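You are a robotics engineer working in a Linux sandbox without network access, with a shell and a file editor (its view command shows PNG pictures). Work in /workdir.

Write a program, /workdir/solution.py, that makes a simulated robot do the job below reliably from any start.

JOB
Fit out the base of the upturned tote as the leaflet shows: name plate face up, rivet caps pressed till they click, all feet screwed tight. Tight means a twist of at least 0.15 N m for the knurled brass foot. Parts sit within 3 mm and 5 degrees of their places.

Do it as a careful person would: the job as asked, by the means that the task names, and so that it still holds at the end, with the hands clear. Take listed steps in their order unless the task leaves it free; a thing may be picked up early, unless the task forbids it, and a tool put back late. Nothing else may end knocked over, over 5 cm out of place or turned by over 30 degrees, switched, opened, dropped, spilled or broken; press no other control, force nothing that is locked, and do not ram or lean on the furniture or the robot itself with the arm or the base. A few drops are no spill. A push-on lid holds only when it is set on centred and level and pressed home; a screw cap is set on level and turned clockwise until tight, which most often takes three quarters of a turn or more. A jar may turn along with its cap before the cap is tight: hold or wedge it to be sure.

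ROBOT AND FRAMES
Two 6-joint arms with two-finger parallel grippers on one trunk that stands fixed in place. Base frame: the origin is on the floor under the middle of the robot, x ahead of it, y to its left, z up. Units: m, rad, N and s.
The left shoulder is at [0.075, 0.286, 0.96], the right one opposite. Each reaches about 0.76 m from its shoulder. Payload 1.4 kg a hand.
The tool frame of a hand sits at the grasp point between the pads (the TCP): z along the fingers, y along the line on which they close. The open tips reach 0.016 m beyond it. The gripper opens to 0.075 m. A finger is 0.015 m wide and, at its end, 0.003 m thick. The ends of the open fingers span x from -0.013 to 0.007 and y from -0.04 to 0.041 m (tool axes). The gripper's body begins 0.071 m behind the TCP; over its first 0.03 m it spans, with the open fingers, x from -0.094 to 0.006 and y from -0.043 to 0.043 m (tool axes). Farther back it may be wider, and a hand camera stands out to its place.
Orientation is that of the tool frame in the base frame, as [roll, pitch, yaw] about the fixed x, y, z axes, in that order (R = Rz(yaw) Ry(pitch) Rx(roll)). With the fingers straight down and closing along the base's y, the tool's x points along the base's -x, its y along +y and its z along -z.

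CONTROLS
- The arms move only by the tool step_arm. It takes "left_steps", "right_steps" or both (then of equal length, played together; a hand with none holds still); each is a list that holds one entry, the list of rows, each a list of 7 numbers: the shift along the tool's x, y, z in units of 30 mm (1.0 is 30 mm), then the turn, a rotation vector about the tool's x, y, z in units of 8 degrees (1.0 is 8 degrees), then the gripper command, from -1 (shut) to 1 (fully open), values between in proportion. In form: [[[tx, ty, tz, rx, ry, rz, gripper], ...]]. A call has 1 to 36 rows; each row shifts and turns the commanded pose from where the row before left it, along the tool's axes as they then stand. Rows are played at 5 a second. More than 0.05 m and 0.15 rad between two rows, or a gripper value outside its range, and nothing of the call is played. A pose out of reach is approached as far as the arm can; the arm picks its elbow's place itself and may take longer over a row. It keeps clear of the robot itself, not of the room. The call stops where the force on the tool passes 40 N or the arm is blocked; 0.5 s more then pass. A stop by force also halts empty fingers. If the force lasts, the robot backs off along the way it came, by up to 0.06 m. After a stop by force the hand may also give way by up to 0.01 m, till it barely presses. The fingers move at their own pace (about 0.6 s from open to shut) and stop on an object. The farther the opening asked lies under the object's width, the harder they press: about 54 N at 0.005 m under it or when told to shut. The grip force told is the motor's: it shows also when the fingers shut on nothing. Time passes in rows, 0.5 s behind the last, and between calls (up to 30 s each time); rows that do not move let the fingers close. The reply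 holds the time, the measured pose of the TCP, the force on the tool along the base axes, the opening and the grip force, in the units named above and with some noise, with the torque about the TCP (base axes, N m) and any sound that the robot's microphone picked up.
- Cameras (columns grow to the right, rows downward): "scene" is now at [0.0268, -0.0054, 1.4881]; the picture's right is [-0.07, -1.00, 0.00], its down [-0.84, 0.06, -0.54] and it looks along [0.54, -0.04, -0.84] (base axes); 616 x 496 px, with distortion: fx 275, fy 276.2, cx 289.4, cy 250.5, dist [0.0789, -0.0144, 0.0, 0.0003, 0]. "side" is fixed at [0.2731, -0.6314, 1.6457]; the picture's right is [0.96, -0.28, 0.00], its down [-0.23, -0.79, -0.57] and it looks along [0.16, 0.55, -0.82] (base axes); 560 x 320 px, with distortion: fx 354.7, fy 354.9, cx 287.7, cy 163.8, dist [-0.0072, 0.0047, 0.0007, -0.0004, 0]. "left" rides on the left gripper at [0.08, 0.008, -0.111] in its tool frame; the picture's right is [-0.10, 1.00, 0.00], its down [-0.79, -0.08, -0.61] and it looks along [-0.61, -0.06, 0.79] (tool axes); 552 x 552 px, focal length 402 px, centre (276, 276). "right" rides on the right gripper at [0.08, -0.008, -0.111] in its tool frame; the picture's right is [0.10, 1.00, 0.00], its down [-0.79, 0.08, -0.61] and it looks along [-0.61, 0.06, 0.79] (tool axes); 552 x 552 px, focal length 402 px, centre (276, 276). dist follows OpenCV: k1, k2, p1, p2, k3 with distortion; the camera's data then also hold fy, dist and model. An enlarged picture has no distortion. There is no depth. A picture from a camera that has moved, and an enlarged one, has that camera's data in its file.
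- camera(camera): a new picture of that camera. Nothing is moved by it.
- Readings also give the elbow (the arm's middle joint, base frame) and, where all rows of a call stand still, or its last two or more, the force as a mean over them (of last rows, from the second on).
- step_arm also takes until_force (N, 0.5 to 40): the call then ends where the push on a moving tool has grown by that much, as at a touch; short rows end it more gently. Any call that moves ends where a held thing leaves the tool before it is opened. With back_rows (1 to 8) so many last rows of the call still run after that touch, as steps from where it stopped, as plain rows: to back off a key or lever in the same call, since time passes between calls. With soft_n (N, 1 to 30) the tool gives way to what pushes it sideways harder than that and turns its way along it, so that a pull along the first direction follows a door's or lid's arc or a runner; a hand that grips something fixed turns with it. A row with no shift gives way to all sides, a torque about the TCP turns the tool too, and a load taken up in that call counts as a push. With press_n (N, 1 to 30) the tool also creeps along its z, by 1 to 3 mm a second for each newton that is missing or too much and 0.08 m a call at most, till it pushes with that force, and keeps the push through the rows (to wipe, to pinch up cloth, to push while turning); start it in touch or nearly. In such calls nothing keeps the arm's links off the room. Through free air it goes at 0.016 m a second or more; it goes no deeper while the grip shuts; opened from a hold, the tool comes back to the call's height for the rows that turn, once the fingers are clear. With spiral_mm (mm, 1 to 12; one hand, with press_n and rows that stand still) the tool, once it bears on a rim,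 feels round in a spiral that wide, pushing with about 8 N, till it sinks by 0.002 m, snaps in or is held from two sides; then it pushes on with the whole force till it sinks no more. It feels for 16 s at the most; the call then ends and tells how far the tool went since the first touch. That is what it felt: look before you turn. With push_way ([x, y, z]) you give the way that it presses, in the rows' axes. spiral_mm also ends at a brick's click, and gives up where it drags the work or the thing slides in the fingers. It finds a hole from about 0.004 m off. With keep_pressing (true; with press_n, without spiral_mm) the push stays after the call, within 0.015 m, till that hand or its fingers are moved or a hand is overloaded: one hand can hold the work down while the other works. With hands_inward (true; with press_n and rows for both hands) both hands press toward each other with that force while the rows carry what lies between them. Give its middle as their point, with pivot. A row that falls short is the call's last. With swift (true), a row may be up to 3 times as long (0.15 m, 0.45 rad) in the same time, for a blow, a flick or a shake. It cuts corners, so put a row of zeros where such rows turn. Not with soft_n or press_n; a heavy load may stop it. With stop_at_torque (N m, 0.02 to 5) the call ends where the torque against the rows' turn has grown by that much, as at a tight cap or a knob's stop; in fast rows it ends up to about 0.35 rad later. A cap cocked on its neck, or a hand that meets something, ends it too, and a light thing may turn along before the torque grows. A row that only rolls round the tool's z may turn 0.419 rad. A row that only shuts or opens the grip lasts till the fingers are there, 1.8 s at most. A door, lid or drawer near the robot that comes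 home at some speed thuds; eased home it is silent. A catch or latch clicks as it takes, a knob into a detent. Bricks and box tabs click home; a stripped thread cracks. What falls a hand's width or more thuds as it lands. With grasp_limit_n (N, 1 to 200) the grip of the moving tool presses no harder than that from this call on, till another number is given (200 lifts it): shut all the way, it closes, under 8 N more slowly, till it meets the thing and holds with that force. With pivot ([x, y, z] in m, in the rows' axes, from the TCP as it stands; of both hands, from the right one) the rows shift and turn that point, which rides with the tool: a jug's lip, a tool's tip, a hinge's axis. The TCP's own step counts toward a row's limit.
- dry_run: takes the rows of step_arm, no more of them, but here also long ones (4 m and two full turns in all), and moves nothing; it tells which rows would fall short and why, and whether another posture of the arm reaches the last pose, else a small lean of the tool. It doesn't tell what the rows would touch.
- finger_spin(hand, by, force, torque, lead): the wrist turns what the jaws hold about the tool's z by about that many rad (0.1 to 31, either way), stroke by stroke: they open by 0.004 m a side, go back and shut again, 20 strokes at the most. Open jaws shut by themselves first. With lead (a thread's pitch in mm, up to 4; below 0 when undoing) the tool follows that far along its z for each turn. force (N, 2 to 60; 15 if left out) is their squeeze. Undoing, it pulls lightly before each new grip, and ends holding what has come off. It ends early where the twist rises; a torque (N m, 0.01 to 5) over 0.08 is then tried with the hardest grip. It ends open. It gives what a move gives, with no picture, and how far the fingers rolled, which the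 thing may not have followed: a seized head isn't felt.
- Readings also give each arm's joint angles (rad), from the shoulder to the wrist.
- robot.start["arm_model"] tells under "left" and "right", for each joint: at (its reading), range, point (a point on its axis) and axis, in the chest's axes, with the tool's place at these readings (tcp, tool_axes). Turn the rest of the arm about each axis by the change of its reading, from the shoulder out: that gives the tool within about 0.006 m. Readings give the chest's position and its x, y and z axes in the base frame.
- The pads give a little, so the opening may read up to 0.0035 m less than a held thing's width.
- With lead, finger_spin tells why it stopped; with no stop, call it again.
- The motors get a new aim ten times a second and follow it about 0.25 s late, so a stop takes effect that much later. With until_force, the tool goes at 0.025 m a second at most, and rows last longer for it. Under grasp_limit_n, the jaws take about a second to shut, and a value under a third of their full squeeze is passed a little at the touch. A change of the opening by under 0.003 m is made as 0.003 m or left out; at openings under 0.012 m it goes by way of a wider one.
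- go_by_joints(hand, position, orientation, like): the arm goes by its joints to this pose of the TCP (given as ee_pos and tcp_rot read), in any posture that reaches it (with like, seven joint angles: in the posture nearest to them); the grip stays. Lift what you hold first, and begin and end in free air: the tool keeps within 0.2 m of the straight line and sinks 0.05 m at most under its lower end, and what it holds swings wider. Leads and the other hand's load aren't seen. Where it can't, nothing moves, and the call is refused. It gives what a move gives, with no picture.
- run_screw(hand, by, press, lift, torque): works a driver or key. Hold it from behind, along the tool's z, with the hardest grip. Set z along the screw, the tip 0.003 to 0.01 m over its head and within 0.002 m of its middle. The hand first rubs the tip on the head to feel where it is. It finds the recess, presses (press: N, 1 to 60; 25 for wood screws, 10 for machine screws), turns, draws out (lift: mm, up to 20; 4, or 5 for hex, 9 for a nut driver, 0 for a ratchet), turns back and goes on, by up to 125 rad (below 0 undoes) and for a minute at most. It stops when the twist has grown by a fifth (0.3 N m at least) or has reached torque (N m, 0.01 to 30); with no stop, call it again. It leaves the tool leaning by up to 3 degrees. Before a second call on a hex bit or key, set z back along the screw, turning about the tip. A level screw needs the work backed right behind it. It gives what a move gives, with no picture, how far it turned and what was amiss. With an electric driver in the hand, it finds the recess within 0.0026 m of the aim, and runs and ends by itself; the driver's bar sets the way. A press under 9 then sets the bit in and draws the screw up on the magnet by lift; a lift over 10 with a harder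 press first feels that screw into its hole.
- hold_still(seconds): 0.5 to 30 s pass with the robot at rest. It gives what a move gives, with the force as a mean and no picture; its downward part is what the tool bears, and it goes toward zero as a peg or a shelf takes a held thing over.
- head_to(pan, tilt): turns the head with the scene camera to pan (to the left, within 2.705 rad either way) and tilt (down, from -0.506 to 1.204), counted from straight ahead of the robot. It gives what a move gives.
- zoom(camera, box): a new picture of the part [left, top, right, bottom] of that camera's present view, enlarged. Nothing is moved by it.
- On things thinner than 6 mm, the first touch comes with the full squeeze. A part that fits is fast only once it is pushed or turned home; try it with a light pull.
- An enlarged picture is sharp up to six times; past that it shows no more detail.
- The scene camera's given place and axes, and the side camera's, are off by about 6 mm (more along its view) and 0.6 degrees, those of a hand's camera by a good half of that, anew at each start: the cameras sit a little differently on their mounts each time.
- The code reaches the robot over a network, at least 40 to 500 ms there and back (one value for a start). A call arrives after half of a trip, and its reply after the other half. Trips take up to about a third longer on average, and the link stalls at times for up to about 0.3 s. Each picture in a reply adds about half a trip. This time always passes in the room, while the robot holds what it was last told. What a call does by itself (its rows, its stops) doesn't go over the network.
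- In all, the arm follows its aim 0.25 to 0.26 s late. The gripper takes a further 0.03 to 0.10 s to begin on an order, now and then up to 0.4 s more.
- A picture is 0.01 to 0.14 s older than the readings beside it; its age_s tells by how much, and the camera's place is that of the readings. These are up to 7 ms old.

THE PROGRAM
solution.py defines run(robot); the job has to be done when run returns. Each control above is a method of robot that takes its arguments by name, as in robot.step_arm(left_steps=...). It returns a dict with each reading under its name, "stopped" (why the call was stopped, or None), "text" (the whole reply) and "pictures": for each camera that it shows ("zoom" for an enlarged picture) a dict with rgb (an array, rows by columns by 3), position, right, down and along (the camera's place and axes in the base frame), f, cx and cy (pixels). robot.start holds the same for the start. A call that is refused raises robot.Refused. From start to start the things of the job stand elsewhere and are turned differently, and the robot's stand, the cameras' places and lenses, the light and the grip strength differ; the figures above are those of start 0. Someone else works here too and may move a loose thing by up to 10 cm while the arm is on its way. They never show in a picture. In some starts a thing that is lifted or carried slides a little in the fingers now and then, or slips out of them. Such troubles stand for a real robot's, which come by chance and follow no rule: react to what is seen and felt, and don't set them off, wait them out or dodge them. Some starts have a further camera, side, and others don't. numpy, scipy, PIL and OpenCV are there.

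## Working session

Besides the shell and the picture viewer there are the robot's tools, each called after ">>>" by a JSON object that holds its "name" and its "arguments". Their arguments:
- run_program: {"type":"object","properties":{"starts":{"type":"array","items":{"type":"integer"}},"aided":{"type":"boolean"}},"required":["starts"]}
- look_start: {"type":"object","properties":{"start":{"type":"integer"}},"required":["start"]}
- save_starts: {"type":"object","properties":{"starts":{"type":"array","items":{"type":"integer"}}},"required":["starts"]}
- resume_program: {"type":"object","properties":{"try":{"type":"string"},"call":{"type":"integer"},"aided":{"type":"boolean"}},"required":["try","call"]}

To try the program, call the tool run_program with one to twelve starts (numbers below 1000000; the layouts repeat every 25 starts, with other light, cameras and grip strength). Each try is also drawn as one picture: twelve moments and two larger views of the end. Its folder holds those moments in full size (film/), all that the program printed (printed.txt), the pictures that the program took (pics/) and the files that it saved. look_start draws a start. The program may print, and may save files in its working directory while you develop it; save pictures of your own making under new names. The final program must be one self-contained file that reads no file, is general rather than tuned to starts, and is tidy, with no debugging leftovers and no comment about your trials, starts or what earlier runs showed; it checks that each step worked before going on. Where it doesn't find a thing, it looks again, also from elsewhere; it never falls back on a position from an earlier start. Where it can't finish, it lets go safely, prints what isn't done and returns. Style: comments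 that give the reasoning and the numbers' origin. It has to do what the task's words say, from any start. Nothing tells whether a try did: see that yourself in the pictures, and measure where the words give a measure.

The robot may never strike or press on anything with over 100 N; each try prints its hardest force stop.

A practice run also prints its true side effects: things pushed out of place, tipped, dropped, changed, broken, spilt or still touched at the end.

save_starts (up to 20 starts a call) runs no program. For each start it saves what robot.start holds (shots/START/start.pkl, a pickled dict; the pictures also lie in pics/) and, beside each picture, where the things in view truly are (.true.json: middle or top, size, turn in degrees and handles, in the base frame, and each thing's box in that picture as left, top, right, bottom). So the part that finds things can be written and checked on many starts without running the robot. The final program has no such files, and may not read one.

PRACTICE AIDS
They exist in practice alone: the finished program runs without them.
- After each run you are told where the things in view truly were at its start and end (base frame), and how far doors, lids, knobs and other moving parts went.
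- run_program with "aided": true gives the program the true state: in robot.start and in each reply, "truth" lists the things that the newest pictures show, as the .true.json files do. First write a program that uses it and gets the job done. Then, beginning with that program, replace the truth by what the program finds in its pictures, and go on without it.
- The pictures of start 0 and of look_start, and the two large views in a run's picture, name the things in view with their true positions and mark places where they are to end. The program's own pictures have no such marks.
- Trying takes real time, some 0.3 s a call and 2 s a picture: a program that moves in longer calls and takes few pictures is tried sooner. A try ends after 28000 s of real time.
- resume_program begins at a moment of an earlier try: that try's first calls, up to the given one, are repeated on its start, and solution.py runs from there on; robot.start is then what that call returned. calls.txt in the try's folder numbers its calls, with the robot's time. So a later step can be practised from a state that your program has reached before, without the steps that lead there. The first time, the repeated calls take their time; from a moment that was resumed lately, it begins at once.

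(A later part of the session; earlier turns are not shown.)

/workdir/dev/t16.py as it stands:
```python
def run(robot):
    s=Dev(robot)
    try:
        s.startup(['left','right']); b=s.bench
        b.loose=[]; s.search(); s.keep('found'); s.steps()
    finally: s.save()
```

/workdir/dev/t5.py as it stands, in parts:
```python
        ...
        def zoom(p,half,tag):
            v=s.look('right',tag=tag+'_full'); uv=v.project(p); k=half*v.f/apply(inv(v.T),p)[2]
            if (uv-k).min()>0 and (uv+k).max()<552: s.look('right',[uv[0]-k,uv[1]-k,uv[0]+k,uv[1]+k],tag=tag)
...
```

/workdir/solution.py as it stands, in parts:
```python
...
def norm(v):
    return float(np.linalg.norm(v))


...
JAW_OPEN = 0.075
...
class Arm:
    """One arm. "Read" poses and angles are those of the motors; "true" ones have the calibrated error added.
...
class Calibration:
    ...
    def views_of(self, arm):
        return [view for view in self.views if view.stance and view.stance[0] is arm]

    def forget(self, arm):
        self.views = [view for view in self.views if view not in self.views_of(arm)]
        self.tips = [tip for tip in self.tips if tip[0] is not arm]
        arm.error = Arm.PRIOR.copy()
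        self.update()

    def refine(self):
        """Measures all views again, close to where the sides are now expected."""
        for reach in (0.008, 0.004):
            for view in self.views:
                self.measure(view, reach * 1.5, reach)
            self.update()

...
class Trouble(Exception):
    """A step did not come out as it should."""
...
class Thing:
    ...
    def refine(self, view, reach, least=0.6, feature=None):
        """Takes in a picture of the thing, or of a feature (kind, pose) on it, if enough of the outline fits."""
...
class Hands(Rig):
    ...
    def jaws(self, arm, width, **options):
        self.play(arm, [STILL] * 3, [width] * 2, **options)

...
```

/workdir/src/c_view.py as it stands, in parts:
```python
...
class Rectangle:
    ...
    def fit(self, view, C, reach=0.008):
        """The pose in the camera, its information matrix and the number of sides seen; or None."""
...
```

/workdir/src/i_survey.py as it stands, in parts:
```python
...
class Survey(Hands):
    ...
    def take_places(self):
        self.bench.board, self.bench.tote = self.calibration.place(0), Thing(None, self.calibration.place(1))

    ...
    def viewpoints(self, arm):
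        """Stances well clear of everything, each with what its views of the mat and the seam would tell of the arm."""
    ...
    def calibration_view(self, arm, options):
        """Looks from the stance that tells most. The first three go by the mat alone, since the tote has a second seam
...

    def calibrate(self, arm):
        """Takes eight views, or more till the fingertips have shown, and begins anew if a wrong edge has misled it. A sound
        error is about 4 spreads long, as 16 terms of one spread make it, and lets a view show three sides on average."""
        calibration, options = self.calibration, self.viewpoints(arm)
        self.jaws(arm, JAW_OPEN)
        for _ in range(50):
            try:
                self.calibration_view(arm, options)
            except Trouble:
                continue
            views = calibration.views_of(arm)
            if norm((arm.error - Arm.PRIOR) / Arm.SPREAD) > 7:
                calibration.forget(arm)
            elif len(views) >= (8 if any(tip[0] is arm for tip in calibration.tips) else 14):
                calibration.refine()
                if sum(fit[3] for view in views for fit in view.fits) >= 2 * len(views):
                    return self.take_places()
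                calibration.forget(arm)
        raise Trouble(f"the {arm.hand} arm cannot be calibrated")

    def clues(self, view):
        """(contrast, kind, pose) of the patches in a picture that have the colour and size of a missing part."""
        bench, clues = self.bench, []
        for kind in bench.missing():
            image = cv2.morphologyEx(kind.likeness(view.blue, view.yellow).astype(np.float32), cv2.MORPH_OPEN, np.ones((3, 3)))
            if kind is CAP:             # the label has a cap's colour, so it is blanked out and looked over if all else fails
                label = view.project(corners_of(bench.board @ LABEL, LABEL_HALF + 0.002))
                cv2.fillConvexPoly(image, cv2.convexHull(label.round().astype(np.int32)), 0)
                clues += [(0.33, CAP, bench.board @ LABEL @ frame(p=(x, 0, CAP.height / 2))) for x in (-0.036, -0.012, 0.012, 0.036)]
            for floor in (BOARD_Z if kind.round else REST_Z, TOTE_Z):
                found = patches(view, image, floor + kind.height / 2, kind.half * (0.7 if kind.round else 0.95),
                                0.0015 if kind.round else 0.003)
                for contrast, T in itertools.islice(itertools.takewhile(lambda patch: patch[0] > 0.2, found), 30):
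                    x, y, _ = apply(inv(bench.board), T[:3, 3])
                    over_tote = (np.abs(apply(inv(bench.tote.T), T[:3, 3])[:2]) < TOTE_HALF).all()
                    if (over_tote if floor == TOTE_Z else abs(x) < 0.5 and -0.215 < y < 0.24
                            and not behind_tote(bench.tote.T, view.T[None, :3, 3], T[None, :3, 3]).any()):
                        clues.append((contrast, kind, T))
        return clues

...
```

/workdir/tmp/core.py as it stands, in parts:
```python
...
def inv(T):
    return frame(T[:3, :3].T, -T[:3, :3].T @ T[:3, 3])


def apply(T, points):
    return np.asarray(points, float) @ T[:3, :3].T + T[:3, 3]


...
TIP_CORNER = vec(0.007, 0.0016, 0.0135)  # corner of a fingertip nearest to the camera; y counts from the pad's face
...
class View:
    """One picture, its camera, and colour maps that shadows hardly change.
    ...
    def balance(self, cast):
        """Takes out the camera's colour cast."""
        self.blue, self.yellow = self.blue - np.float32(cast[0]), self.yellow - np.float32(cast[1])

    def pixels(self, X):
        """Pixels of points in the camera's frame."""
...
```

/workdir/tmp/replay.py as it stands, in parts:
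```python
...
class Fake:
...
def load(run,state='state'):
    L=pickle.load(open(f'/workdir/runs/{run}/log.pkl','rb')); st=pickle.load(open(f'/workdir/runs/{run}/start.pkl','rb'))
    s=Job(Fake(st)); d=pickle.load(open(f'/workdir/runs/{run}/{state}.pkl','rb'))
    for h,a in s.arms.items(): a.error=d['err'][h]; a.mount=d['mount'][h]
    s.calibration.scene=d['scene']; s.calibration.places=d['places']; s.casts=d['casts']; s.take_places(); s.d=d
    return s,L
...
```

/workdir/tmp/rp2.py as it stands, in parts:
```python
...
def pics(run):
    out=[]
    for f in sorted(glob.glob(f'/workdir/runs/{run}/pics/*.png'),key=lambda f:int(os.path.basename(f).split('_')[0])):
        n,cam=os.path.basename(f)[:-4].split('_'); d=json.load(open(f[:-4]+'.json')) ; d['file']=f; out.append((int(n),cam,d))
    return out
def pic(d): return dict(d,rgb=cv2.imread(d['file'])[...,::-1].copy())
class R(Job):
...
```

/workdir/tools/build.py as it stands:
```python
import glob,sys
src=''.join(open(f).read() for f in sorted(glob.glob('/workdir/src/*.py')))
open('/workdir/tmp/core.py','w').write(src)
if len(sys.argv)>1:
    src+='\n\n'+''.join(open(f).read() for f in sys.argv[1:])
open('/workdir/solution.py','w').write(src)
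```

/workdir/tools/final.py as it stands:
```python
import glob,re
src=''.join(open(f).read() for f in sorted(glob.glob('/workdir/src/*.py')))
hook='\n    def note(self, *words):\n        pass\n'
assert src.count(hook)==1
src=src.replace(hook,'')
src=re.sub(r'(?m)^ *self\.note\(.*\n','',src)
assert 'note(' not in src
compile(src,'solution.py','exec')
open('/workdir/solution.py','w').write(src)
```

View /workdir/tmp/o.png

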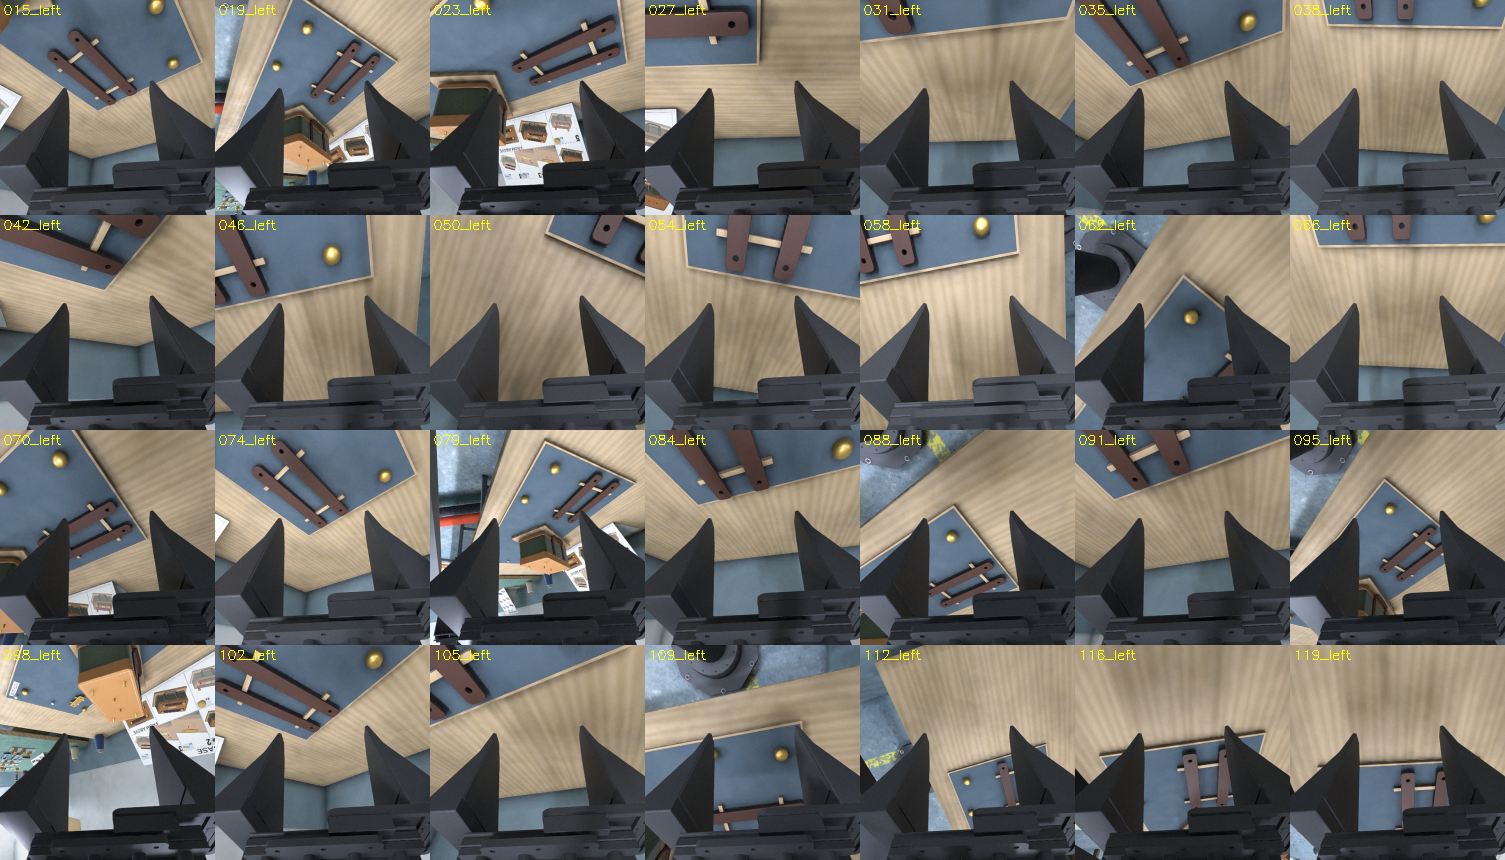

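```bash
cd /workdir && cat tmp/rp2.py; sed -n 1,75p src/c_view.py; sed -n 165,187p src/c_view.py; cat runs/052_start33/pics/031_left.json | head -c 900
```

```text
"""Replays a final run's survey from its saved pictures (joint angles by IK from the told camera poses)."""
import sys,glob,json,os; sys.path.insert(0,'/workdir/tmp')
from replay import *
def pics(run):
    out=[]
    for f in sorted(glob.glob(f'/workdir/runs/{run}/pics/*.png'),key=lambda f:int(os.path.basename(f).split('_')[0])):
        n,cam=os.path.basename(f)[:-4].split('_'); d=json.load(open(f[:-4]+'.json')) ; d['file']=f; out.append((int(n),cam,d))
    return out
def pic(d): return dict(d,rgb=cv2.imread(d['file'])[...,::-1].copy())
class R(Job):
    def note(s,*w): print(s.last,*[(x*1000).round(1).tolist() if isinstance(x,np.ndarray) else x for x in w])
    def park(s,arm): pass
    def call(s,*a,**k): pass
    def jaws(s,arm,w,**k): arm.width=w
    def travel(s,arm,q): pass
    def viewpoints(s,arm): return [(None,np.eye(16),np.eye(16))]*60
    def make(s,d,camera):
        v=View(pic(d)); v.balance(s.casts.get(camera,(0,0))); v.stance=None
        if camera in s.arms:
            a=s.arms[camera]; e=a.error; a.error=0*e; 
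            T=v.told if 'zoom' not in d['file'] else v.told
            q=a.solve(T@inv(a.mount),margin=-0.2); a.error=e
            a.way=float(np.sign(q[0]-a.q[0])); a.q=q; a.read=T@inv(a.mount)
            v.stance=stance_at(a,q,a.way); v.hidden=finger_mask(v,inv(a.camera_in_tool),a.width)
        v.T=s.calibration.camera(v); v.board=s.bench.board; return v
    def look(s,camera,box=None):
        n,cam,d=s.P.pop(0); s.last=n
        assert cam==camera or cam=='zoom',(n,cam,camera)
        return s.make(d,camera)
def survey(run,twin):
    s=R(Fake(pickle.load(open(f'/workdir/runs/{twin}/start.pkl','rb')))); s.P=[p for p in pics(run) if p[0]>0]
    s.find_bench()
    for a in s.arms.values():
        try: s.calibrate(a)
        except AssertionError as e: print('ended',e)
        while s.P[0][1]==a.hand: print('left over',s.P.pop(0)[0])
        print(a.hand,np.degrees(a.error[:10]).round(2),(a.error[10:13]*1000).round(1),np.degrees(a.error[13:]).round(2))
    return s
if __name__=='__main__':
    s=survey(*sys.argv[1:3]); b=s.bench
    print('board',b.board[:2,3],np.degrees(heading(b.board)),'tote',b.tote.T[:2,3],np.degrees(heading(b.tote.T)),s.casts,s.calibration.scene)
    d=pickle.load(open(f'runs/{sys.argv[2]}/found.pkl','rb'))
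    for h,e in d['err'].items(): print('twin',h,np.degrees(e[:10]).round(2),(e[10:13]*1000).round(1),np.degrees(e[13:]).round(2))
    w=s.find_tote(); v=s.look('scene',1); print('tote',b.tote.T[:2,3],np.degrees(heading(b.tote.T)))
    for c,k,T in sorted(s.clues(v),key=lambda c:-c[0])[:18]: print(round(float(c),2),k.name,T[:3,3])


# ---------------------------------------------------------------------------------------------------------------
# Pictures
# ---------------------------------------------------------------------------------------------------------------
class View:
    """One picture, its camera, and colour maps that shadows hardly change.

    blue   = log(B/R): about -0.8 on leather, -0.5 on wood, 0 on grey things, +0.25 on the mat.
    yellow = log(G/R) - 0.42 blue: near 0 on all of those and 0.1 to 0.25 on brass.
    """

    def __init__(self, picture):
        self.rgb = np.asarray(picture["rgb"])
        axes = np.array([picture["right"], picture["down"], picture["along"]], float).T
        self.told = frame(Rotation.from_matrix(axes).as_matrix(), picture["position"])
        self.T = self.told              # replaced by the calibrated pose where there is one
        self.f = float(picture["f"])
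        self.focal = vec(self.f, picture.get("fy", self.f))
        self.centre = vec(picture["cx"], picture["cy"]) - 0.5
        self.dist = np.array(picture.get("dist", np.zeros(5)), float)
        smooth = np.log(cv2.GaussianBlur(self.rgb.astype(np.float32) + 4, (0, 0), 0.7))
        self.light = smooth.mean(2)
        self.blue = smooth[..., 2] - smooth[..., 0]
        self.yellow = smooth[..., 1] - smooth[..., 0] - 0.42 * self.blue
        self.hidden = np.zeros(self.light.shape, np.uint8)
        self.board = None               # its pose, where its edge may hide a part

    def balance(self, cast):
        """Takes out the camera's colour cast."""
        self.blue, self.yellow = self.blue - np.float32(cast[0]), self.yellow - np.float32(cast[1])

    def pixels(self, X):
        """Pixels of points in the camera's frame."""
        n = X[..., :2] / np.maximum(X[..., 2:], 1e-3)
        if self.dist.any():
            k1, k2, _, _, k3 = self.dist
            r2 = np.minimum((n ** 2).sum(-1, keepdims=True), 3.0)
            n = n * (1 + r2 * (k1 + r2 * (k2 + r2 * k3)))
        return n * self.focal + self.centre

    def project(self, points):
        return self.pixels(apply(inv(self.T), points))

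    def rays(self, uv):
        """Directions through pixels, in the camera's frame, scaled to z = 1."""
        n = (np.asarray(uv, float) - self.centre) / self.focal
        if self.dist.any():
            n = cv2.undistortPoints(n.reshape(-1, 1, 2), np.eye(3), self.dist).reshape(n.shape)
        return np.concatenate([n, np.ones_like(n[..., :1])], -1)

    def on_level(self, uv, z):
        """Where the rays through pixels meet the height z."""
        d = self.rays(uv) @ self.T[:3, :3].T
        return self.T[:3, 3] + d * (z - self.T[2, 3]) / np.minimum(d[..., 2:], -1e-3)

    def behind_board(self, X):
        """Which points (camera's frame) lie beside the board and so low that its edge hides them."""
        if self.board is None:
            return np.zeros(len(X), bool)
        eye, points = apply(inv(self.board), self.T[:3, 3]), apply(inv(self.board) @ self.T, X)
        crossing = points + points[:, 2:] / (points[:, 2:] - eye[2]) * (eye - points)
        return (points[:, 2] < 0) & (np.abs(points[:, :2]) > BOARD_HALF).any(1) & (np.abs(crossing[:, :2]) < BOARD_HALF + 0.002).all(1)

    def sample(self, image, uv):
        """Values of a map at a grid of pixels; NaN outside the picture."""
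        uv = uv.astype(np.float32)
        return cv2.remap(image, uv[..., 0], uv[..., 1], cv2.INTER_LINEAR,
                         borderMode=cv2.BORDER_CONSTANT, borderValue=(np.nan,) * 4)


class Rectangle:
    """A level rectangle of known size and height whose sides can be followed in a picture."""

    def __init__(self, half, z, pitch, response):
def behind_tote(tote, eyes, points):
    """For each eye and each point, whether a tote at that pose stands between them."""
    eyes, points = apply(inv(tote), eyes)[:, None], apply(inv(tote), points)
    hidden = False
    for z in (0.005, -0.03, -0.065, -0.1):
        t = (z - points[:, 2:]) / np.maximum(eyes[..., 2:] - points[:, 2:], 1e-3)
        hidden = hidden | (t > 0.0)[..., 0] & (np.abs(points + t * (eyes - points))[..., :2] < TOTE_HALF + 0.004).all(-1)
    return hidden & (points[:, 2] < -0.01)


def aim_at_mat(view, mat, tote):
    """The mat's pose in the camera, with the camera turned by up to 8 degrees so that its sides lie best on steps from
    blue to wood. The stretches that the tote covers are left out, since its plinth makes such steps too."""
    C, points = inv(view.T) @ mat, apply(mat, MAT.points[:, 1:])
    covered = (np.abs(apply(inv(tote), points)[:, :2]) < PLINTH_HALF + 0.012).all(1) | behind_tote(tote, view.T[None, :3, 3], points)[0]
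    inner, outer = (apply(C, [p + by * MAT.sides[int(side)][2] for side, *p in MAT.points[~covered]]) for by in (-0.012, 0.012))
    blue = cv2.GaussianBlur(np.clip(view.blue, -0.3, 0.1), (0, 0), view.f / 150) + np.where(view.hidden, np.nan, 0).astype(np.float32)
    turns = rad(np.array(list(itertools.product(np.arange(-8, 8.1, 0.7), np.arange(-8, 8.1, 0.7), np.arange(-7, 7.1, 1.4)))))
    R = Rotation.from_rotvec(turns).as_matrix().transpose(0, 2, 1)
    score = np.nansum(view.sample(blue, view.pixels(inner @ R)) - view.sample(blue, view.pixels(outer @ R)), 1)
    return frame(rot(turns[np.argmax(score - 60 * (turns ** 2).sum(1))])) @ C


{"position": [0.4157, 0.1639, 0.9021], "right": [-0.9905, 0.1369, 0.0109], "down": [0.0843, 0.5434, 0.8353], "along": [0.1085, 0.8282, -0.5498], "f": 401.8, "cx": 276.0, "cy": 276.0, "age_s": 0.036}
```

```bash
cd /workdir && sed -n 1,118p src/d_arm.py; cat src/b_dims.py
```

```text
# ---------------------------------------------------------------------------------------------------------------
# Arms: kinematics, and calibration against the bench
# ---------------------------------------------------------------------------------------------------------------
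JOINTS = [0, 1, 3, 4, 5, 6]         # the third of the seven readings is a dummy


def adjoint(T):
    """Carries a small motion (shift, turn) from the frame of T into the frame that T is given in."""
    R, p = T[:3, :3], T[:3, 3]
    return np.block([[R, np.cross(p, R.T).T], [np.zeros((3, 3)), R]])


class Arm:
    """One arm. "Read" poses and angles are those of the motors; "true" ones have the calibrated error added.

    The error has 16 terms: six joint offsets, the sag per N m of the three pitch joints, the play of the first joint,
    and six for how the camera sits on the hand.
    """
    PRIOR = np.r_[np.zeros(6), rad([0.03, 0.2, 0.3, -0.12]), np.zeros(6)]
    SPREAD = np.r_[rad([1.0, 1.0, 2.5, 2.5, 2.5, 3.0]), rad([0.08, 0.3, 0.4, 0.04]), 0.004, 0.004, 0.008, rad([0.3] * 3)]
    STIFFNESS = vec(80, 80, 75, 11, 10, 10)     # N m/rad, from the force readings against the lag of each joint
    FRICTION = vec(1.3, 7.3, 4.9, 3.2, 0.6, 2.5) / 1000     # rad by which each joint trails its command, from small steps

    def __init__(self, start, hand, view):
        model = start["arm_model"][hand]
        chest = frame(np.array(start["chest axes"], float).T, start["chest position"])
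        self.hand = hand
        self.at = np.array(model["at"])[JOINTS]
        self.limits = np.array(model["range"])[JOINTS].T
        self.limits[0, 2] = 0.45        # the elbow is straight at 0.24, and near there it moves wildly for small steps
        self.points = apply(chest, np.array(model["point"])[JOINTS])
        self.axes = np.array([unit(chest[:3, :3] @ a) for a in np.array(model["axis"])[JOINTS]])
        self.tool_at = chest @ frame(Rotation.from_matrix(np.array(model["tool_axes"]).T).as_matrix(), model["tcp"])
        self.base = self.points[0]
        self.error = self.PRIOR.copy()
        self.stray = np.zeros(3)        # a further shift, which holds only near where the hand is now
        self.way = 0.0                  # the way the first joint last turned, which takes up its play
        self.q = None
        self.command = None             # joint angles asked of it while it bears on something
        self.lead = np.zeros(6)         # what is added to the command to make up for the friction
        self.setbacks = []              # tool poses at which something went wrong
        self.take_readings(start)
        self.jaw = min(self.width, JAW_OPEN) if start[hand + "_grasp_force"] < 5 else 0.0
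        self.mount = inv(self.read) @ view.told
        self.lens = view.f, len(view.rgb)

    def take_readings(self, reply):
        q = np.array(reply[self.hand + "_joint angles"])[JOINTS]
        if self.q is not None:
            self.way = float(np.clip(self.way + (q[0] - self.q[0]) / abs(self.PRIOR[9]), -1, 1))
        self.q = q
        self.read = frame(Rotation.from_euler("xyz", reply[self.hand + "_tcp_rot"]).as_matrix(), reply[self.hand + "_ee_pos"])
        self.width = reply[self.hand + "_width"]
        self.squeeze = reply[self.hand + "_grasp_force"]
        self.force = np.array(reply.get(self.hand + "_mean force", reply[self.hand + "_wrist_force"]), float)
        self.torque = np.array(reply[self.hand + "_torque"], float)

    def chain(self, q):
        """The tool's pose, and a point and the axis of each joint."""
        R, p = np.eye(3), np.zeros(3)
        points, axes = np.empty((6, 3)), np.empty((6, 3))
        for i in range(6):
            points[i], axes[i] = R @ self.points[i] + p, R @ self.axes[i]
            R = R @ rot(self.axes[i] * (q[i] - self.at[i]))
            p = points[i] - R @ self.points[i]
        return frame(R, p) @ self.tool_at, points, axes

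    def error_map(self, q, way):
        """The matrix that turns the first ten error terms into errors of the joint angles."""
        tool, points, axes = self.chain(q)
        masses = [(1.2, (points[1] + points[2]) / 2), (1.0, (points[2] + points[3]) / 2),
                  (1.5, apply(tool, (-0.044, 0, -0.14)))]      # rough; the sag terms take up the scale
        B = np.eye(6, 10)
        for j in (1, 2, 3):
            moment = sum(m * (c - points[j]) for m, c in masses[j - 1:]) * 9.81
            B[j, 5 + j] = moment[0] * axes[j, 1] - moment[1] * axes[j, 0]
        B[0, 9] = way
        return B

    def true_angles(self, q, way=0.0):
        return q + self.error_map(q, way) @ self.error[:10]

    def true_pose(self, q, way=0.0):
        return shifted(self.chain(self.true_angles(q, way))[0], self.stray)

    @property
    def correction(self):
        """Takes read poses near the present one to true poses."""
        return self.true_pose(self.q, self.way) @ inv(self.chain(self.q)[0])

    @property
    def tool(self):
        return self.correction @ self.read

    @property
    def camera_in_tool(self):
        return self.mount @ nudge(self.error[10:])

    def give(self, q, point, force, torque=(0, 0, 0)):
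        """How far the command must lie beyond the joint angles q for the hand to exert a force at a point."""
        _, points, axes = self.chain(self.true_angles(q))
        return (np.cross(axes, point - points) @ force + axes @ torque) / self.STIFFNESS

    def solve(self, T, seed=None, margin=0.04):
        """Read joint angles that put the tool truly at T, or None if they lie within margin of a joint's end."""
        if seed is None:
            azimuth = np.arctan2(*(T[:3, 3] - 0.2 * T[:3, 2] - self.base)[1::-1])
            seed = vec(azimuth * self.axes[0, 2], 0.6, 1.4, 1.0, np.pi / 2, 0.0)
            tool, _, axes = self.chain(seed)
            own_x = tool[:3, :3].T @ T[:3, 0]
            seed[5] = np.clip(np.arctan2(own_x[1], own_x[0]) * (axes[5] @ tool[:3, 2]), -2, 2)
        q = np.array(seed, float)
        low, high = self.limits[0] + margin, self.limits[1] - margin
        last = np.inf
        for i in range(30):
            if i < 8:


# ---------------------------------------------------------------------------------------------------------------
# Sizes of the bench, the kit and the hand (m), measured in enlarged pictures. Where things stand is always looked up.
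# ---------------------------------------------------------------------------------------------------------------
TABLE_Z = 0.740
BOARD_Z = 0.749
REST_Z = 0.757                      # top of the slats on which the plate and the runners wait
PLINTH_Z = 0.761                    # top of the wooden plate under the tote
HANDLES_Z = 0.780
TOTE_Z = 0.8745                     # leather face of the tote; the tote's frame lies in its middle, x along its length
BOARD_HALF = vec(0.370, 0.150)
MAT_HALF = vec(0.368, 0.1458)       # the blue mat on the board
TOTE_HALF = vec(0.120, 0.060)
PLINTH_HALF = vec(0.135, 0.078)
HANDLES_HALF = vec(0.052, 0.079)
STITCH_HALF = vec(0.1142, 0.0545)   # the white seam round the leather face
STUDS = [vec(x, y, 0.0) for x in (0.086, -0.086) for y in (0.037, -0.037)]
POSTS = [vec(x, 0.0, 0.0) for x in (0.031, -0.031)]
# In the board's frame (x along it to the robot's right): a white label on the mat; the four slats, and the room behind
# the board that the leaflet takes.
LABEL, LABEL_HALF = frame(p=(0.303, -0.133, 0)), vec(0.046, 0.008)
FIXTURES = ([(0.245 + x, 0.075, (0.005, 0.025), REST_Z) for x in (-0.02, 0.02)]
            + [(-0.255 + x, 0.045, (0.005, 0.068), REST_Z) for x in (-0.059, 0.059)] + [(0, 0.45, (0.6, 0.2), 1.03)])

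JAW_OPEN = 0.075
TIP_Z = 0.016                       # the fingers end this far beyond the TCP
TIP_CORNER = vec(0.007, 0.0016, 0.0135)  # corner of a fingertip nearest to the camera; y counts from the pad's face
DOWN = np.diag([-1.0, 1.0, -1.0])   # fingers down, camera on the robot's side
```

```bash
cd /workdir && cat > tmp/tips1.py <<'E'
import sys,glob,json,pickle; sys.path.insert(0,'/workdir/tmp')
from rp2 import *
run,hand=sys.argv[1],sys.argv[2]
s=R(Fake(pickle.load(open(f'/workdir/runs/{run}/start.pkl','rb'))))
a=s.arms[hand]
d=pickle.load(open(f'runs/{run}/found.pkl','rb')); print({k:(np.round(v[10:13]*1000,1),np.degrees(v[13:]).round(2)) for k,v in d['err'].items()}, d.get('casts'))
tiles=[]
for n,cam,dd in pics(run):
    if cam!=hand or n==0 or n>int(sys.argv[3]): continue
    view=View(pic(dd)); view.balance(d['casts'][hand]); M=inv(a.mount); width=0.075
    msg=[]; row=[]
    for side in (-1, 1):
        u, v = view.pixels(apply(M, TIP_CORNER * (1, side, 1) + (0, side * width / 2, 0))).round().astype(int)
        row.append(cv2.resize(view.rgb[v - 28:v + 36, u - 30:u + 30,::-1],None,fx=1.5,fy=1.5))
        patch = view.rgb[v - 28:v + 36, u - 30:u + 30, 0].astype(np.float32)
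        patch = cv2.resize(cv2.GaussianBlur(patch, (0, 0), 0.5), None, fx=8, fy=8, interpolation=cv2.INTER_CUBIC)
        finger, ground = np.percentile(patch, (4, 60))
        dark = cv2.morphologyEx((patch < (finger + ground) / 2).astype(np.uint8), cv2.MORPH_OPEN, np.ones((9, 9)))
        _, labels = cv2.connectedComponents(dark)
        if ground < 1.7 * finger or not labels[-1].any(): msg.append(f'contrast {ground/finger:.2f}'); continue
        rows, columns = np.nonzero(labels == np.bincount(labels[-1][labels[-1] > 0]).argmax())
        top, middle = rows.min(), int(columns[rows < rows.min() + 16].mean())
        if top < 56 or not 56 < middle < patch.shape[1] - 56 or top > len(patch) - 56 or (rows < top + 24).sum() > 1400:
            msg.append(f'place {top} {middle} {(rows < top + 24).sum()}'); continue
        beyond = patch[top - 56:top - 20, middle - 56:middle + 56]
        msg.append(f'ok {top} {middle} {beyond.min()/beyond.max():.2f} {view.blue[v - 28 + (top - 36) // 8, u - 30 + middle // 8]:.2f}')
    print(n,msg); tiles.append(np.hstack(row))
while len(tiles)%7: tiles.append(tiles[0]*0)
cv2.imwrite('tmp/o.png',np.vstack([np.hstack(tiles[i:i+7]) for i in range(0,len(tiles),7)]))
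E
python3 tmp/tips1.py 052_start33 left 119
```

```text
{'left': (array([-1.1,  3.9,  3.1]), array([-0.41,  0.1 ,  0.1 ])), 'right': (array([ 0.8, -0.5, -4.5]), array([ 0.05, -0.16,  0.03]))} {'scene': (np.float32(0.07500893), np.float32(0.0041162074)), 'left': (np.float32(0.08853203), np.float32(-0.0014506355)), 'right': (np.float32(0.060361832), np.float32(-0.0126089845))}
15 ['ok 121 243 0.44 0.26', 'contrast 1.63']
19 ['place 121 236 1411', 'ok 117 292 0.93 0.26']
23 ['place 120 76 2464', 'ok 118 293 0.44 -0.30']
27 ['place 122 236 1444', 'ok 116 293 0.93 -0.38']
31 ['place 121 236 1413', 'ok 116 293 0.95 -0.43']
35 ['place 122 235 1467', 'ok 118 292 0.93 -0.35']
38 ['place 122 235 1418', 'ok 119 292 0.90 -0.33']
42 ['place 123 236 1470', 'ok 118 293 0.95 -0.40']
46 ['place 122 236 1457', 'ok 115 295 0.84 -0.42']
50 ['place 122 236 1518', 'ok 118 293 0.90 -0.31']
54 ['place 122 236 1433', 'ok 117 293 0.87 -0.35']
58 ['place 122 235 1453', 'ok 118 292 0.93 -0.32']
62 ['place 123 236 1451', 'place 120 232 1628']
66 ['place 122 236 1445', 'ok 118 291 0.90 -0.40']
70 ['place 108 437 1318', 'ok 118 292 0.93 -0.35']
74 ['place 122 236 1437', 'ok 117 293 0.87 -0.35']
79 ['ok 125 235 0.93 -0.30', 'ok 120 290 0.26 -0.31']
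84 ['place 122 235 1446', 'ok 118 293 0.92 -0.37']
88 ['ok 124 236 0.91 -0.32', 'ok 117 292 0.93 -0.37']
91 ['place 122 236 1460', 'ok 117 293 0.88 -0.36']
95 ['place 126 242 1522', 'ok 120 292 0.91 -0.33']
98 ['place 118 71 2822', 'ok 118 296 0.41 -0.06']
102 ['ok 122 236 0.53 -0.34', 'ok 117 293 0.92 -0.37']
105 ['place 122 236 1459', 'ok 116 294 0.91 -0.42']
109 ['place 124 236 1427', 'contrast 1.42']
112 ['place 121 235 1414', 'ok 117 293 0.90 -0.34']
116 ['ok 121 236 0.91 -0.33', 'ok 119 292 0.92 -0.31']
119 ['place 121 235 1415', 'ok 119 293 0.91 -0.32']
```

```bash
cd /workdir && for s in 25 26 27 28 29 30 31 32 34 35 38; do for h in left right; do echo -n "$s $h: "; sed 's/(rows < top + 24).sum() > 1400/(rows < top + 24).sum() > 1/' tmp/tips1.py > tmp/tips2.py; python3 tmp/tips2.py 052_start$s $h 95 | tail -n +2 | python3 -c "
import sys,ast,numpy as np
A=[[],[]]
for l in sys.stdin:
    m=ast.literal_eval(l[l.index('['):])
    for i in (0,1):
        w=m[i].split()
        if w[0]=='place': A[i].append([int(x) for x in w[1:]])
print([ (np.median(a,0).astype(int).tolist(),len(a)) for a in A if a])
"; done; done
```

```text
25 left: [([239, 292, 1326], 9), ([245, 274, 1149], 9)]
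25 right: [([216, 249, 1368], 8), ([227, 309, 1346], 9)]
26 left: [([219, 290, 1344], 8), ([229, 246, 1301], 7)]
26 right: [([272, 232, 1280], 9), ([272, 200, 1355], 8)]
27 left: [([213, 358, 1257], 9), ([221, 321, 1170], 8)]
27 right: [([200, 271, 1338], 9), ([212, 308, 1397], 7)]
28 left: [([174, 314, 1375], 9), ([169, 289, 1306], 8)]
28 right: [([295, 162, 1254], 9), ([293, 172, 1371], 7)]
29 left: [([234, 222, 1413], 9), ([227, 233, 1215], 8)]
29 right: [([179, 176, 1267], 8), ([186, 184, 1287], 7)]
30 left: [([330, 223, 1350], 9), ([340, 169, 1259], 8)]
30 right: [([146, 225, 1304], 9), ([161, 226, 1356], 9)]
31 left: [([230, 227, 1358], 10), ([234, 214, 1258], 8)]
31 right: [([160, 188, 1322], 8), ([185, 329, 1449], 7)]
32 left: [([198, 148, 1368], 8), ([204, 158, 1250], 7)]
32 right: [([209, 251, 1328], 10), ([195, 221, 1334], 10)]
34 left: [([209, 300, 1279], 10), ([213, 287, 1263], 10)]
34 right: [([271, 195, 1325], 7), ([256, 211, 1367], 8)]
35 left: [([225, 245, 1404], 10), ([189, 244, 1517], 10)]
35 right: [([273, 307, 1306], 8), ([259, 266, 1328], 7)]
38 left: [([250, 207, 1316], 10), ([255, 158, 1255], 9)]
38 right: [([271, 198, 1374], 8), ([279, 248, 1386], 8)]
```

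```bash
cd /workdir && cp -r src src_bak8 && python3 - <<'E'
import re
p='src/c_view.py'; s=open(p).read()
old="        if top < 56 or not 56 < middle < patch.shape[1] - 56 or top > len(patch) - 56 or (rows < top + 24).sum() > 1400:\n            return None\n"
new=("        blunt = (rows < top + 24).sum() > 1900      # a tip is 6 to 8 pixels wide over its last 3; wider, it is some other edge\n"
     "        if blunt or not 56 <= top <= len(patch) - 56 or not 56 < middle < patch.shape[1] - 56:\n            return None\n")
assert old in s; open(p,'w').write(s.replace(old,new))
p='src/i_survey.py'; s=open(p).read()
old=s[s.index('    def calibrate(self, arm):'):s.index('    def clues(self, view):')]
new='''    def calibrate(self, arm):
        """Takes eight views, or more till the fingertips have shown, and begins anew if a wrong edge has misled it. A sound
        error is about 4 spreads long, as 16 terms of one spread make it, and lets a view show three sides on average.
        Views that hunt for the fingertips show fewer, so less is asked of each new round."""
        calibration, options, sides = self.calibration, self.viewpoints(arm), 2.0
        self.jaws(arm, JAW_OPEN)
        for _ in range(50):
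            try:
                self.calibration_view(arm, options)
            except Trouble:
                continue
            views = calibration.views_of(arm)
            if norm((arm.error - Arm.PRIOR) / Arm.SPREAD) > 7:
                calibration.forget(arm)
            elif len(views) >= (8 if any(tip[0] is arm for tip in calibration.tips) else 14):
                calibration.refine()
                if sum(fit[3] for view in views for fit in view.fits) >= sides * len(views):
                    return self.take_places()
                calibration.forget(arm)
                sides -= 0.4
        raise Trouble(f"the {arm.hand} arm cannot be calibrated")

'''
open(p,'w').write(s.replace(old,new))
E
python3 tools/build.py dev/common.py dev/t16.py && python3 tools/final.py && cp solution.py final_v2.py && wc -l solution.py && awk 'length>135' solution.py | wc -l && sed -n 1,40p solution.py
```

```text
2388 solution.py
2
"""Fits out the base of the upturned tote: name plate, two rivet caps, two leather runners and four brass feet.

The arms are several millimetres and degrees off, which is more than the parts' play. So each arm is first calibrated on
the mat's edges and the tote's seam, and all close work is done by sight: the hand's camera measures the held part and its
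pins in one picture, which cancels what is left of the arm's error. Every step is checked by sight, touch or sound. After
a trouble the hand is cleared, the bench is looked at anew and the step is planned again.

Poses are 4x4 matrices in the base frame unless said otherwise. Costs have no unit; an easy grip costs about nothing.
"""
import functools
import itertools

import cv2
import numpy as np
from scipy.optimize import least_squares
from scipy.spatial.transform import Rotation

HANDS = ("left", "right")
UP = np.array([0.0, 0.0, 1.0])
rad = np.radians


def vec(*values):
    return np.array(values, float)


def norm(v):
    return float(np.linalg.norm(v))


def unit(v):
    return np.asarray(v, float) / np.linalg.norm(v)


def rot(rotvec):
    return cv2.Rodrigues(np.asarray(rotvec, float))[0]


def rot_z(angle):
    return rot([0.0, 0.0, angle])
```

>>> {"name": "run_program", "arguments": {"starts": [14,15]}}

```text
start 14: the program ran to its end; ended at 1841 s after 981 calls; force stops 0; side effects: none; picture: runs/053_start14/film.png
truly, at the start (base frame, m): upturned tote bag middle [0.433, 0.058, 0.818], turned 26.0 degrees; leather runner middle [0.437, 0.305, 0.759], turned -90.0 degrees; leather runner middle [0.503, 0.305, 0.759], turned -90.0 degrees; brass name plate middle [0.5, -0.195, 0.758], turned -90.0 degrees; rivet cap middle [0.476, -0.099, 0.754], turned -20.0 degrees; rivet cap middle [0.447, -0.307, 0.754], turned 167.0 degrees; knurled brass foot middle [0.607, 0.246, 0.748], turned -22.0 degrees; knurled brass foot middle [0.391, 0.392, 0.757], turned -78.0 degrees; knurled brass foot middle [0.344, -0.255, 0.757], turned -148.0 degrees; knurled brass foot middle [0.595, -0.235, 0.748], turned -55.0 degrees; tote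 job board middle [0.425, 0.05, 0.748], turned -90.0 degrees
truly, at the end (base frame, m): upturned tote bag middle [0.433, 0.058, 0.818], turned 25.0 degrees; leather runner middle [0.416, 0.091, 0.876], turned 25.0 degrees; leather runner middle [0.449, 0.025, 0.876], turned 26.0 degrees; brass name plate middle [0.433, 0.057, 0.875], turned -155.0 degrees; rivet cap middle [0.461, 0.071, 0.883], turned 17.0 degrees; rivet cap middle [0.405, 0.045, 0.883], turned -146.0 degrees; knurled brass foot middle [0.34, 0.055, 0.887], turned -31.0 degrees; knurled brass foot middle [0.525, 0.061, 0.887], turned -53.0 degrees; knurled brass foot middle [0.494, 0.128, 0.887], turned -124.0 degrees; knurled brass foot middle [0.372, -0.012, 0.887], turned -100.0 degrees
Fitted a plate.
Fitted a cap.
Fitted a cap.
Fitted a runner.
Fitted a runner.
Fitted a foot.
Fitted a foot.
Fitted a foot.
Fitted a foot.
All parts are fitted.

start 15: the program ran to its end; ended at 2353 s after 1236 calls; force stops 0; side effects: none; picture: runs/053_start15/film.png
truly, at the start (base frame, m): upturned tote bag middle [0.452, -0.135, 0.818], turned -88.0 degrees; leather runner middle [0.435, 0.14, 0.759], turned -88.0 degrees; leather runner middle [0.501, 0.142, 0.759], turned -88.0 degrees; brass name plate middle [0.515, -0.358, 0.758], turned -88.0 degrees; rivet cap middle [0.343, -0.23, 0.754], turned 13.0 degrees; rivet cap middle [0.496, -0.458, 0.754], turned 42.0 degrees; knurled brass foot middle [0.29, 0.109, 0.757], turned -97.0 degrees; knurled brass foot middle [0.551, 0.075, 0.757], turned -175.0 degrees; knurled brass foot middle [0.462, -0.516, 0.748], turned -136.0 degrees; knurled brass foot middle [0.561, -0.131, 0.757], turned -42.0 degrees; tote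 job board middle [0.432, -0.116, 0.748], turned -88.0 degrees
truly, at the end (base frame, m): upturned tote bag middle [0.415, -0.137, 0.818], turned -90.0 degrees; leather runner middle [0.451, -0.138, 0.876], turned -89.0 degrees; leather runner middle [0.378, -0.137, 0.876], turned -90.0 degrees; brass name plate middle [0.415, -0.138, 0.875], turned -90.0 degrees; rivet cap middle [0.415, -0.168, 0.883], turned 163.0 degrees; rivet cap middle [0.415, -0.106, 0.883], turned 133.0 degrees; knurled brass foot middle [0.377, -0.053, 0.887], turned 161.0 degrees; knurled brass foot middle [0.451, -0.052, 0.887], turned -172.0 degrees; knurled brass foot middle [0.452, -0.222, 0.887], turned 49.0 degrees; knurled brass foot middle [0.378, -0.223, 0.887], turned 45.0 degrees
Fitted a plate.
Fitted a cap.
Fitted a cap.
Fitting a runner: the runner is not on its pins.
Fitted a runner.
Fitted a runner.
Fitted a foot.
Fitted a foot.
Fitting a foot: no foot is within reach.
Fitted a foot.
Fitted a foot.
All parts are fitted.
```

View /workdir/runs/053_start14/film.png

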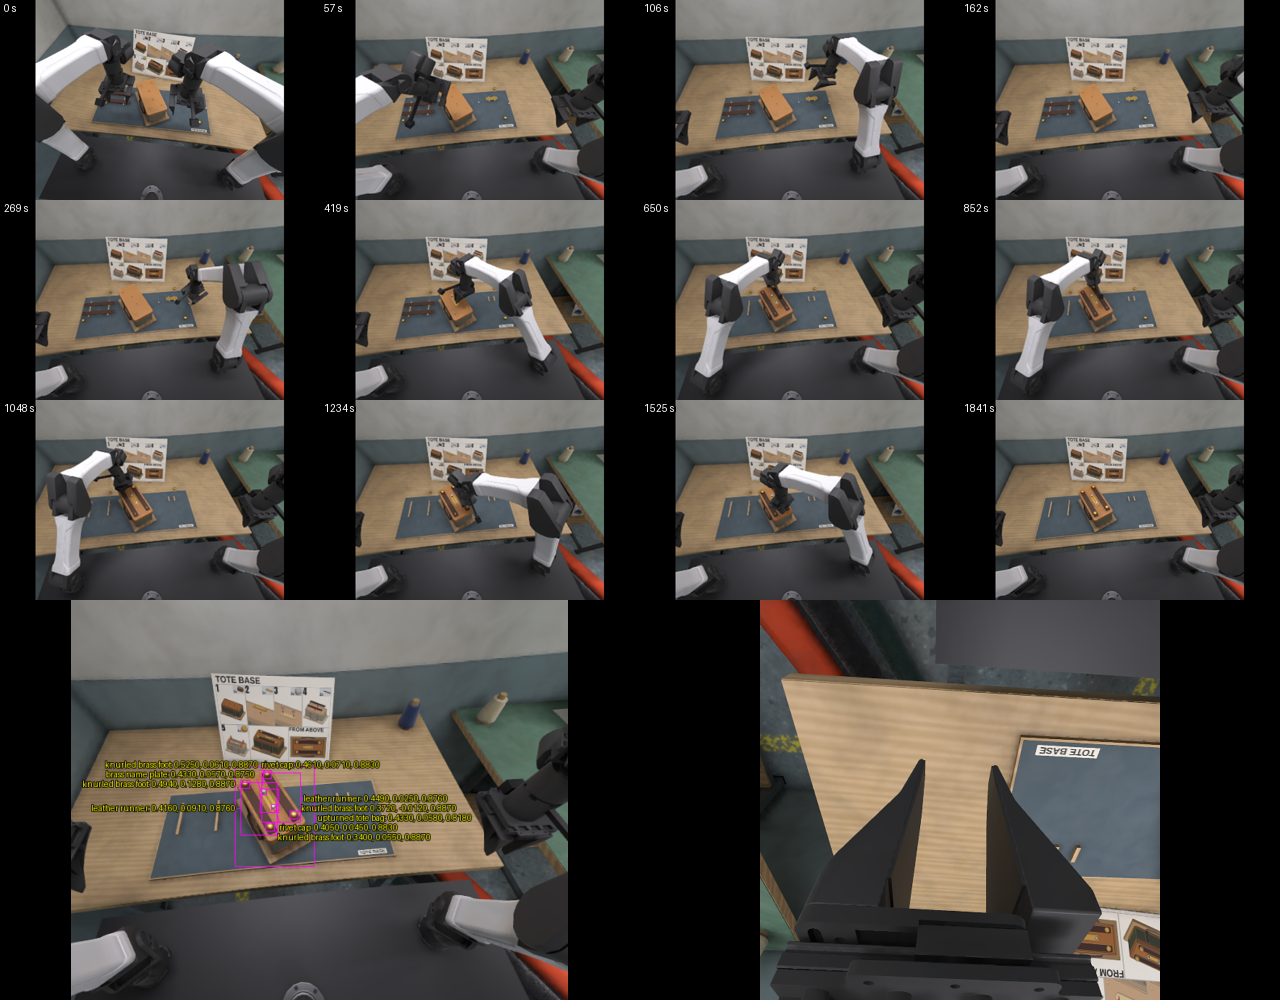

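```bash
cd /workdir && python3 - <<'E'
import glob,json,os
rows={}
for f in glob.glob('shots/*/pics/000_scene.true.json')+glob.glob('shots/*/000_scene.true.json'):
    s=int(f.split('/')[1]); d=json.load(open(f))
    things=d if isinstance(d,list) else d.get('things',d)
    for t in things:
        if 'tote bag' in t['name']: rows.setdefault(s%25,(s,t))
for k in sorted(rows): print(k,rows[k][0],{a:b for a,b in rows[k][1].items() if a not in('box','name')})
E
ls shots | tr '\n' ' '; ls runs/053_start14 runs/053_start14/film; ls tmp/*.png | head -40
```

```text
0 0 {'centre': [0.546, -0.061, 0.818], 'size': [0.27, 0.156, 0.138], 'yaw': 11.0, 'tilt': 0, 'foot_top_z': [0.749, 0.887]}
1 1 {'centre': [0.47, -0.085, 0.818], 'size': [0.27, 0.156, 0.138], 'yaw': -92.0, 'tilt': 0, 'foot_top_z': [0.749, 0.887]}
2 2 {'centre': [0.495, -0.07, 0.818], 'size': [0.27, 0.156, 0.138], 'yaw': -90.0, 'tilt': 0, 'foot_top_z': [0.749, 0.887]}
3 3 {'centre': [0.495, -0.02, 0.818], 'size': [0.27, 0.156, 0.138], 'yaw': -90.0, 'tilt': 0, 'foot_top_z': [0.749, 0.887]}
4 4 {'centre': [0.452, -0.117, 0.818], 'size': [0.27, 0.156, 0.138], 'yaw': -91.0, 'tilt': 0, 'foot_top_z': [0.749, 0.887]}
5 5 {'centre': [0.404, -0.175, 0.818], 'size': [0.27, 0.156, 0.138], 'yaw': 178.0, 'tilt': 0, 'foot_top_z': [0.749, 0.887]}
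6 6 {'centre': [0.422, -0.066, 0.818], 'size': [0.27, 0.156, 0.138], 'yaw': -95.0, 'tilt': 0, 'foot_top_z': [0.749, 0.887]}
7 7 {'centre': [0.431, -0.071, 0.818], 'size': [0.27, 0.156, 0.138], 'yaw': -169.0, 'tilt': 0, 'foot_top_z': [0.749, 0.887]}
8 8 {'centre': [0.556, -0.138, 0.818], 'size': [0.27, 0.156, 0.138], 'yaw': -32.0, 'tilt': 0, 'foot_top_z': [0.749, 0.887]}
9 9 {'centre': [0.445, -0.111, 0.818], 'size': [0.27, 0.156, 0.138], 'yaw': -93.0, 'tilt': 0, 'foot_top_z': [0.749, 0.887]}
10 10 {'centre': [0.395, -0.07, 0.818], 'size': [0.27, 0.156, 0.138], 'yaw': -90.0, 'tilt': 0, 'foot_top_z': [0.749, 0.887]}
11 11 {'centre': [0.51, -0.168, 0.818], 'size': [0.27, 0.156, 0.138], 'yaw': 82.0, 'tilt': 0, 'foot_top_z': [0.749, 0.887]}
0 1 10 11 2 3 4 5 6 7 8 9 runs/053_start14:
calls.txt
film
film.png
pics
printed.txt
solution.py

runs/053_start14/film:
00_0s.png
01_57s.png
02_106s.png
03_162s.png
04_269s.png
05_419s.png
06_650s.png
07_852s.png
08_1048s.png
09_1234s.png
10_1525s.png
11_1841s.png
tmp/a.png
tmp/b.png
tmp/c.png
tmp/fr.png
tmp/o.png
```

```bash
cd /workdir && ls -d runs/*start11 runs/*start36 2>/dev/null; python3 - <<'E'
import cv2,glob,numpy as np
ims=[]
for r in [sorted(glob.glob('runs/*start11'))[-1],'runs/052_start26','runs/053_start14','runs/052_start30','runs/052_start32','runs/052_start25']:
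    f=sorted(glob.glob(r+'/pics/*zoom.png'))[0]
    im=cv2.imread(f); h,w=im.shape[:2]; k=min(500/w,420/h); im=cv2.resize(im,None,fx=k,fy=k); c=np.zeros((420,500,3),np.uint8); c[:im.shape[0],:im.shape[1]]=im
    cv2.putText(c,r[5:],(3,14),0,.5,(0,255,255),1); ims.append(c)
cv2.imwrite('tmp/o.png',np.vstack([np.hstack(ims[:3]),np.hstack(ims[3:])]))
E
```

```text
runs/051_start11
```

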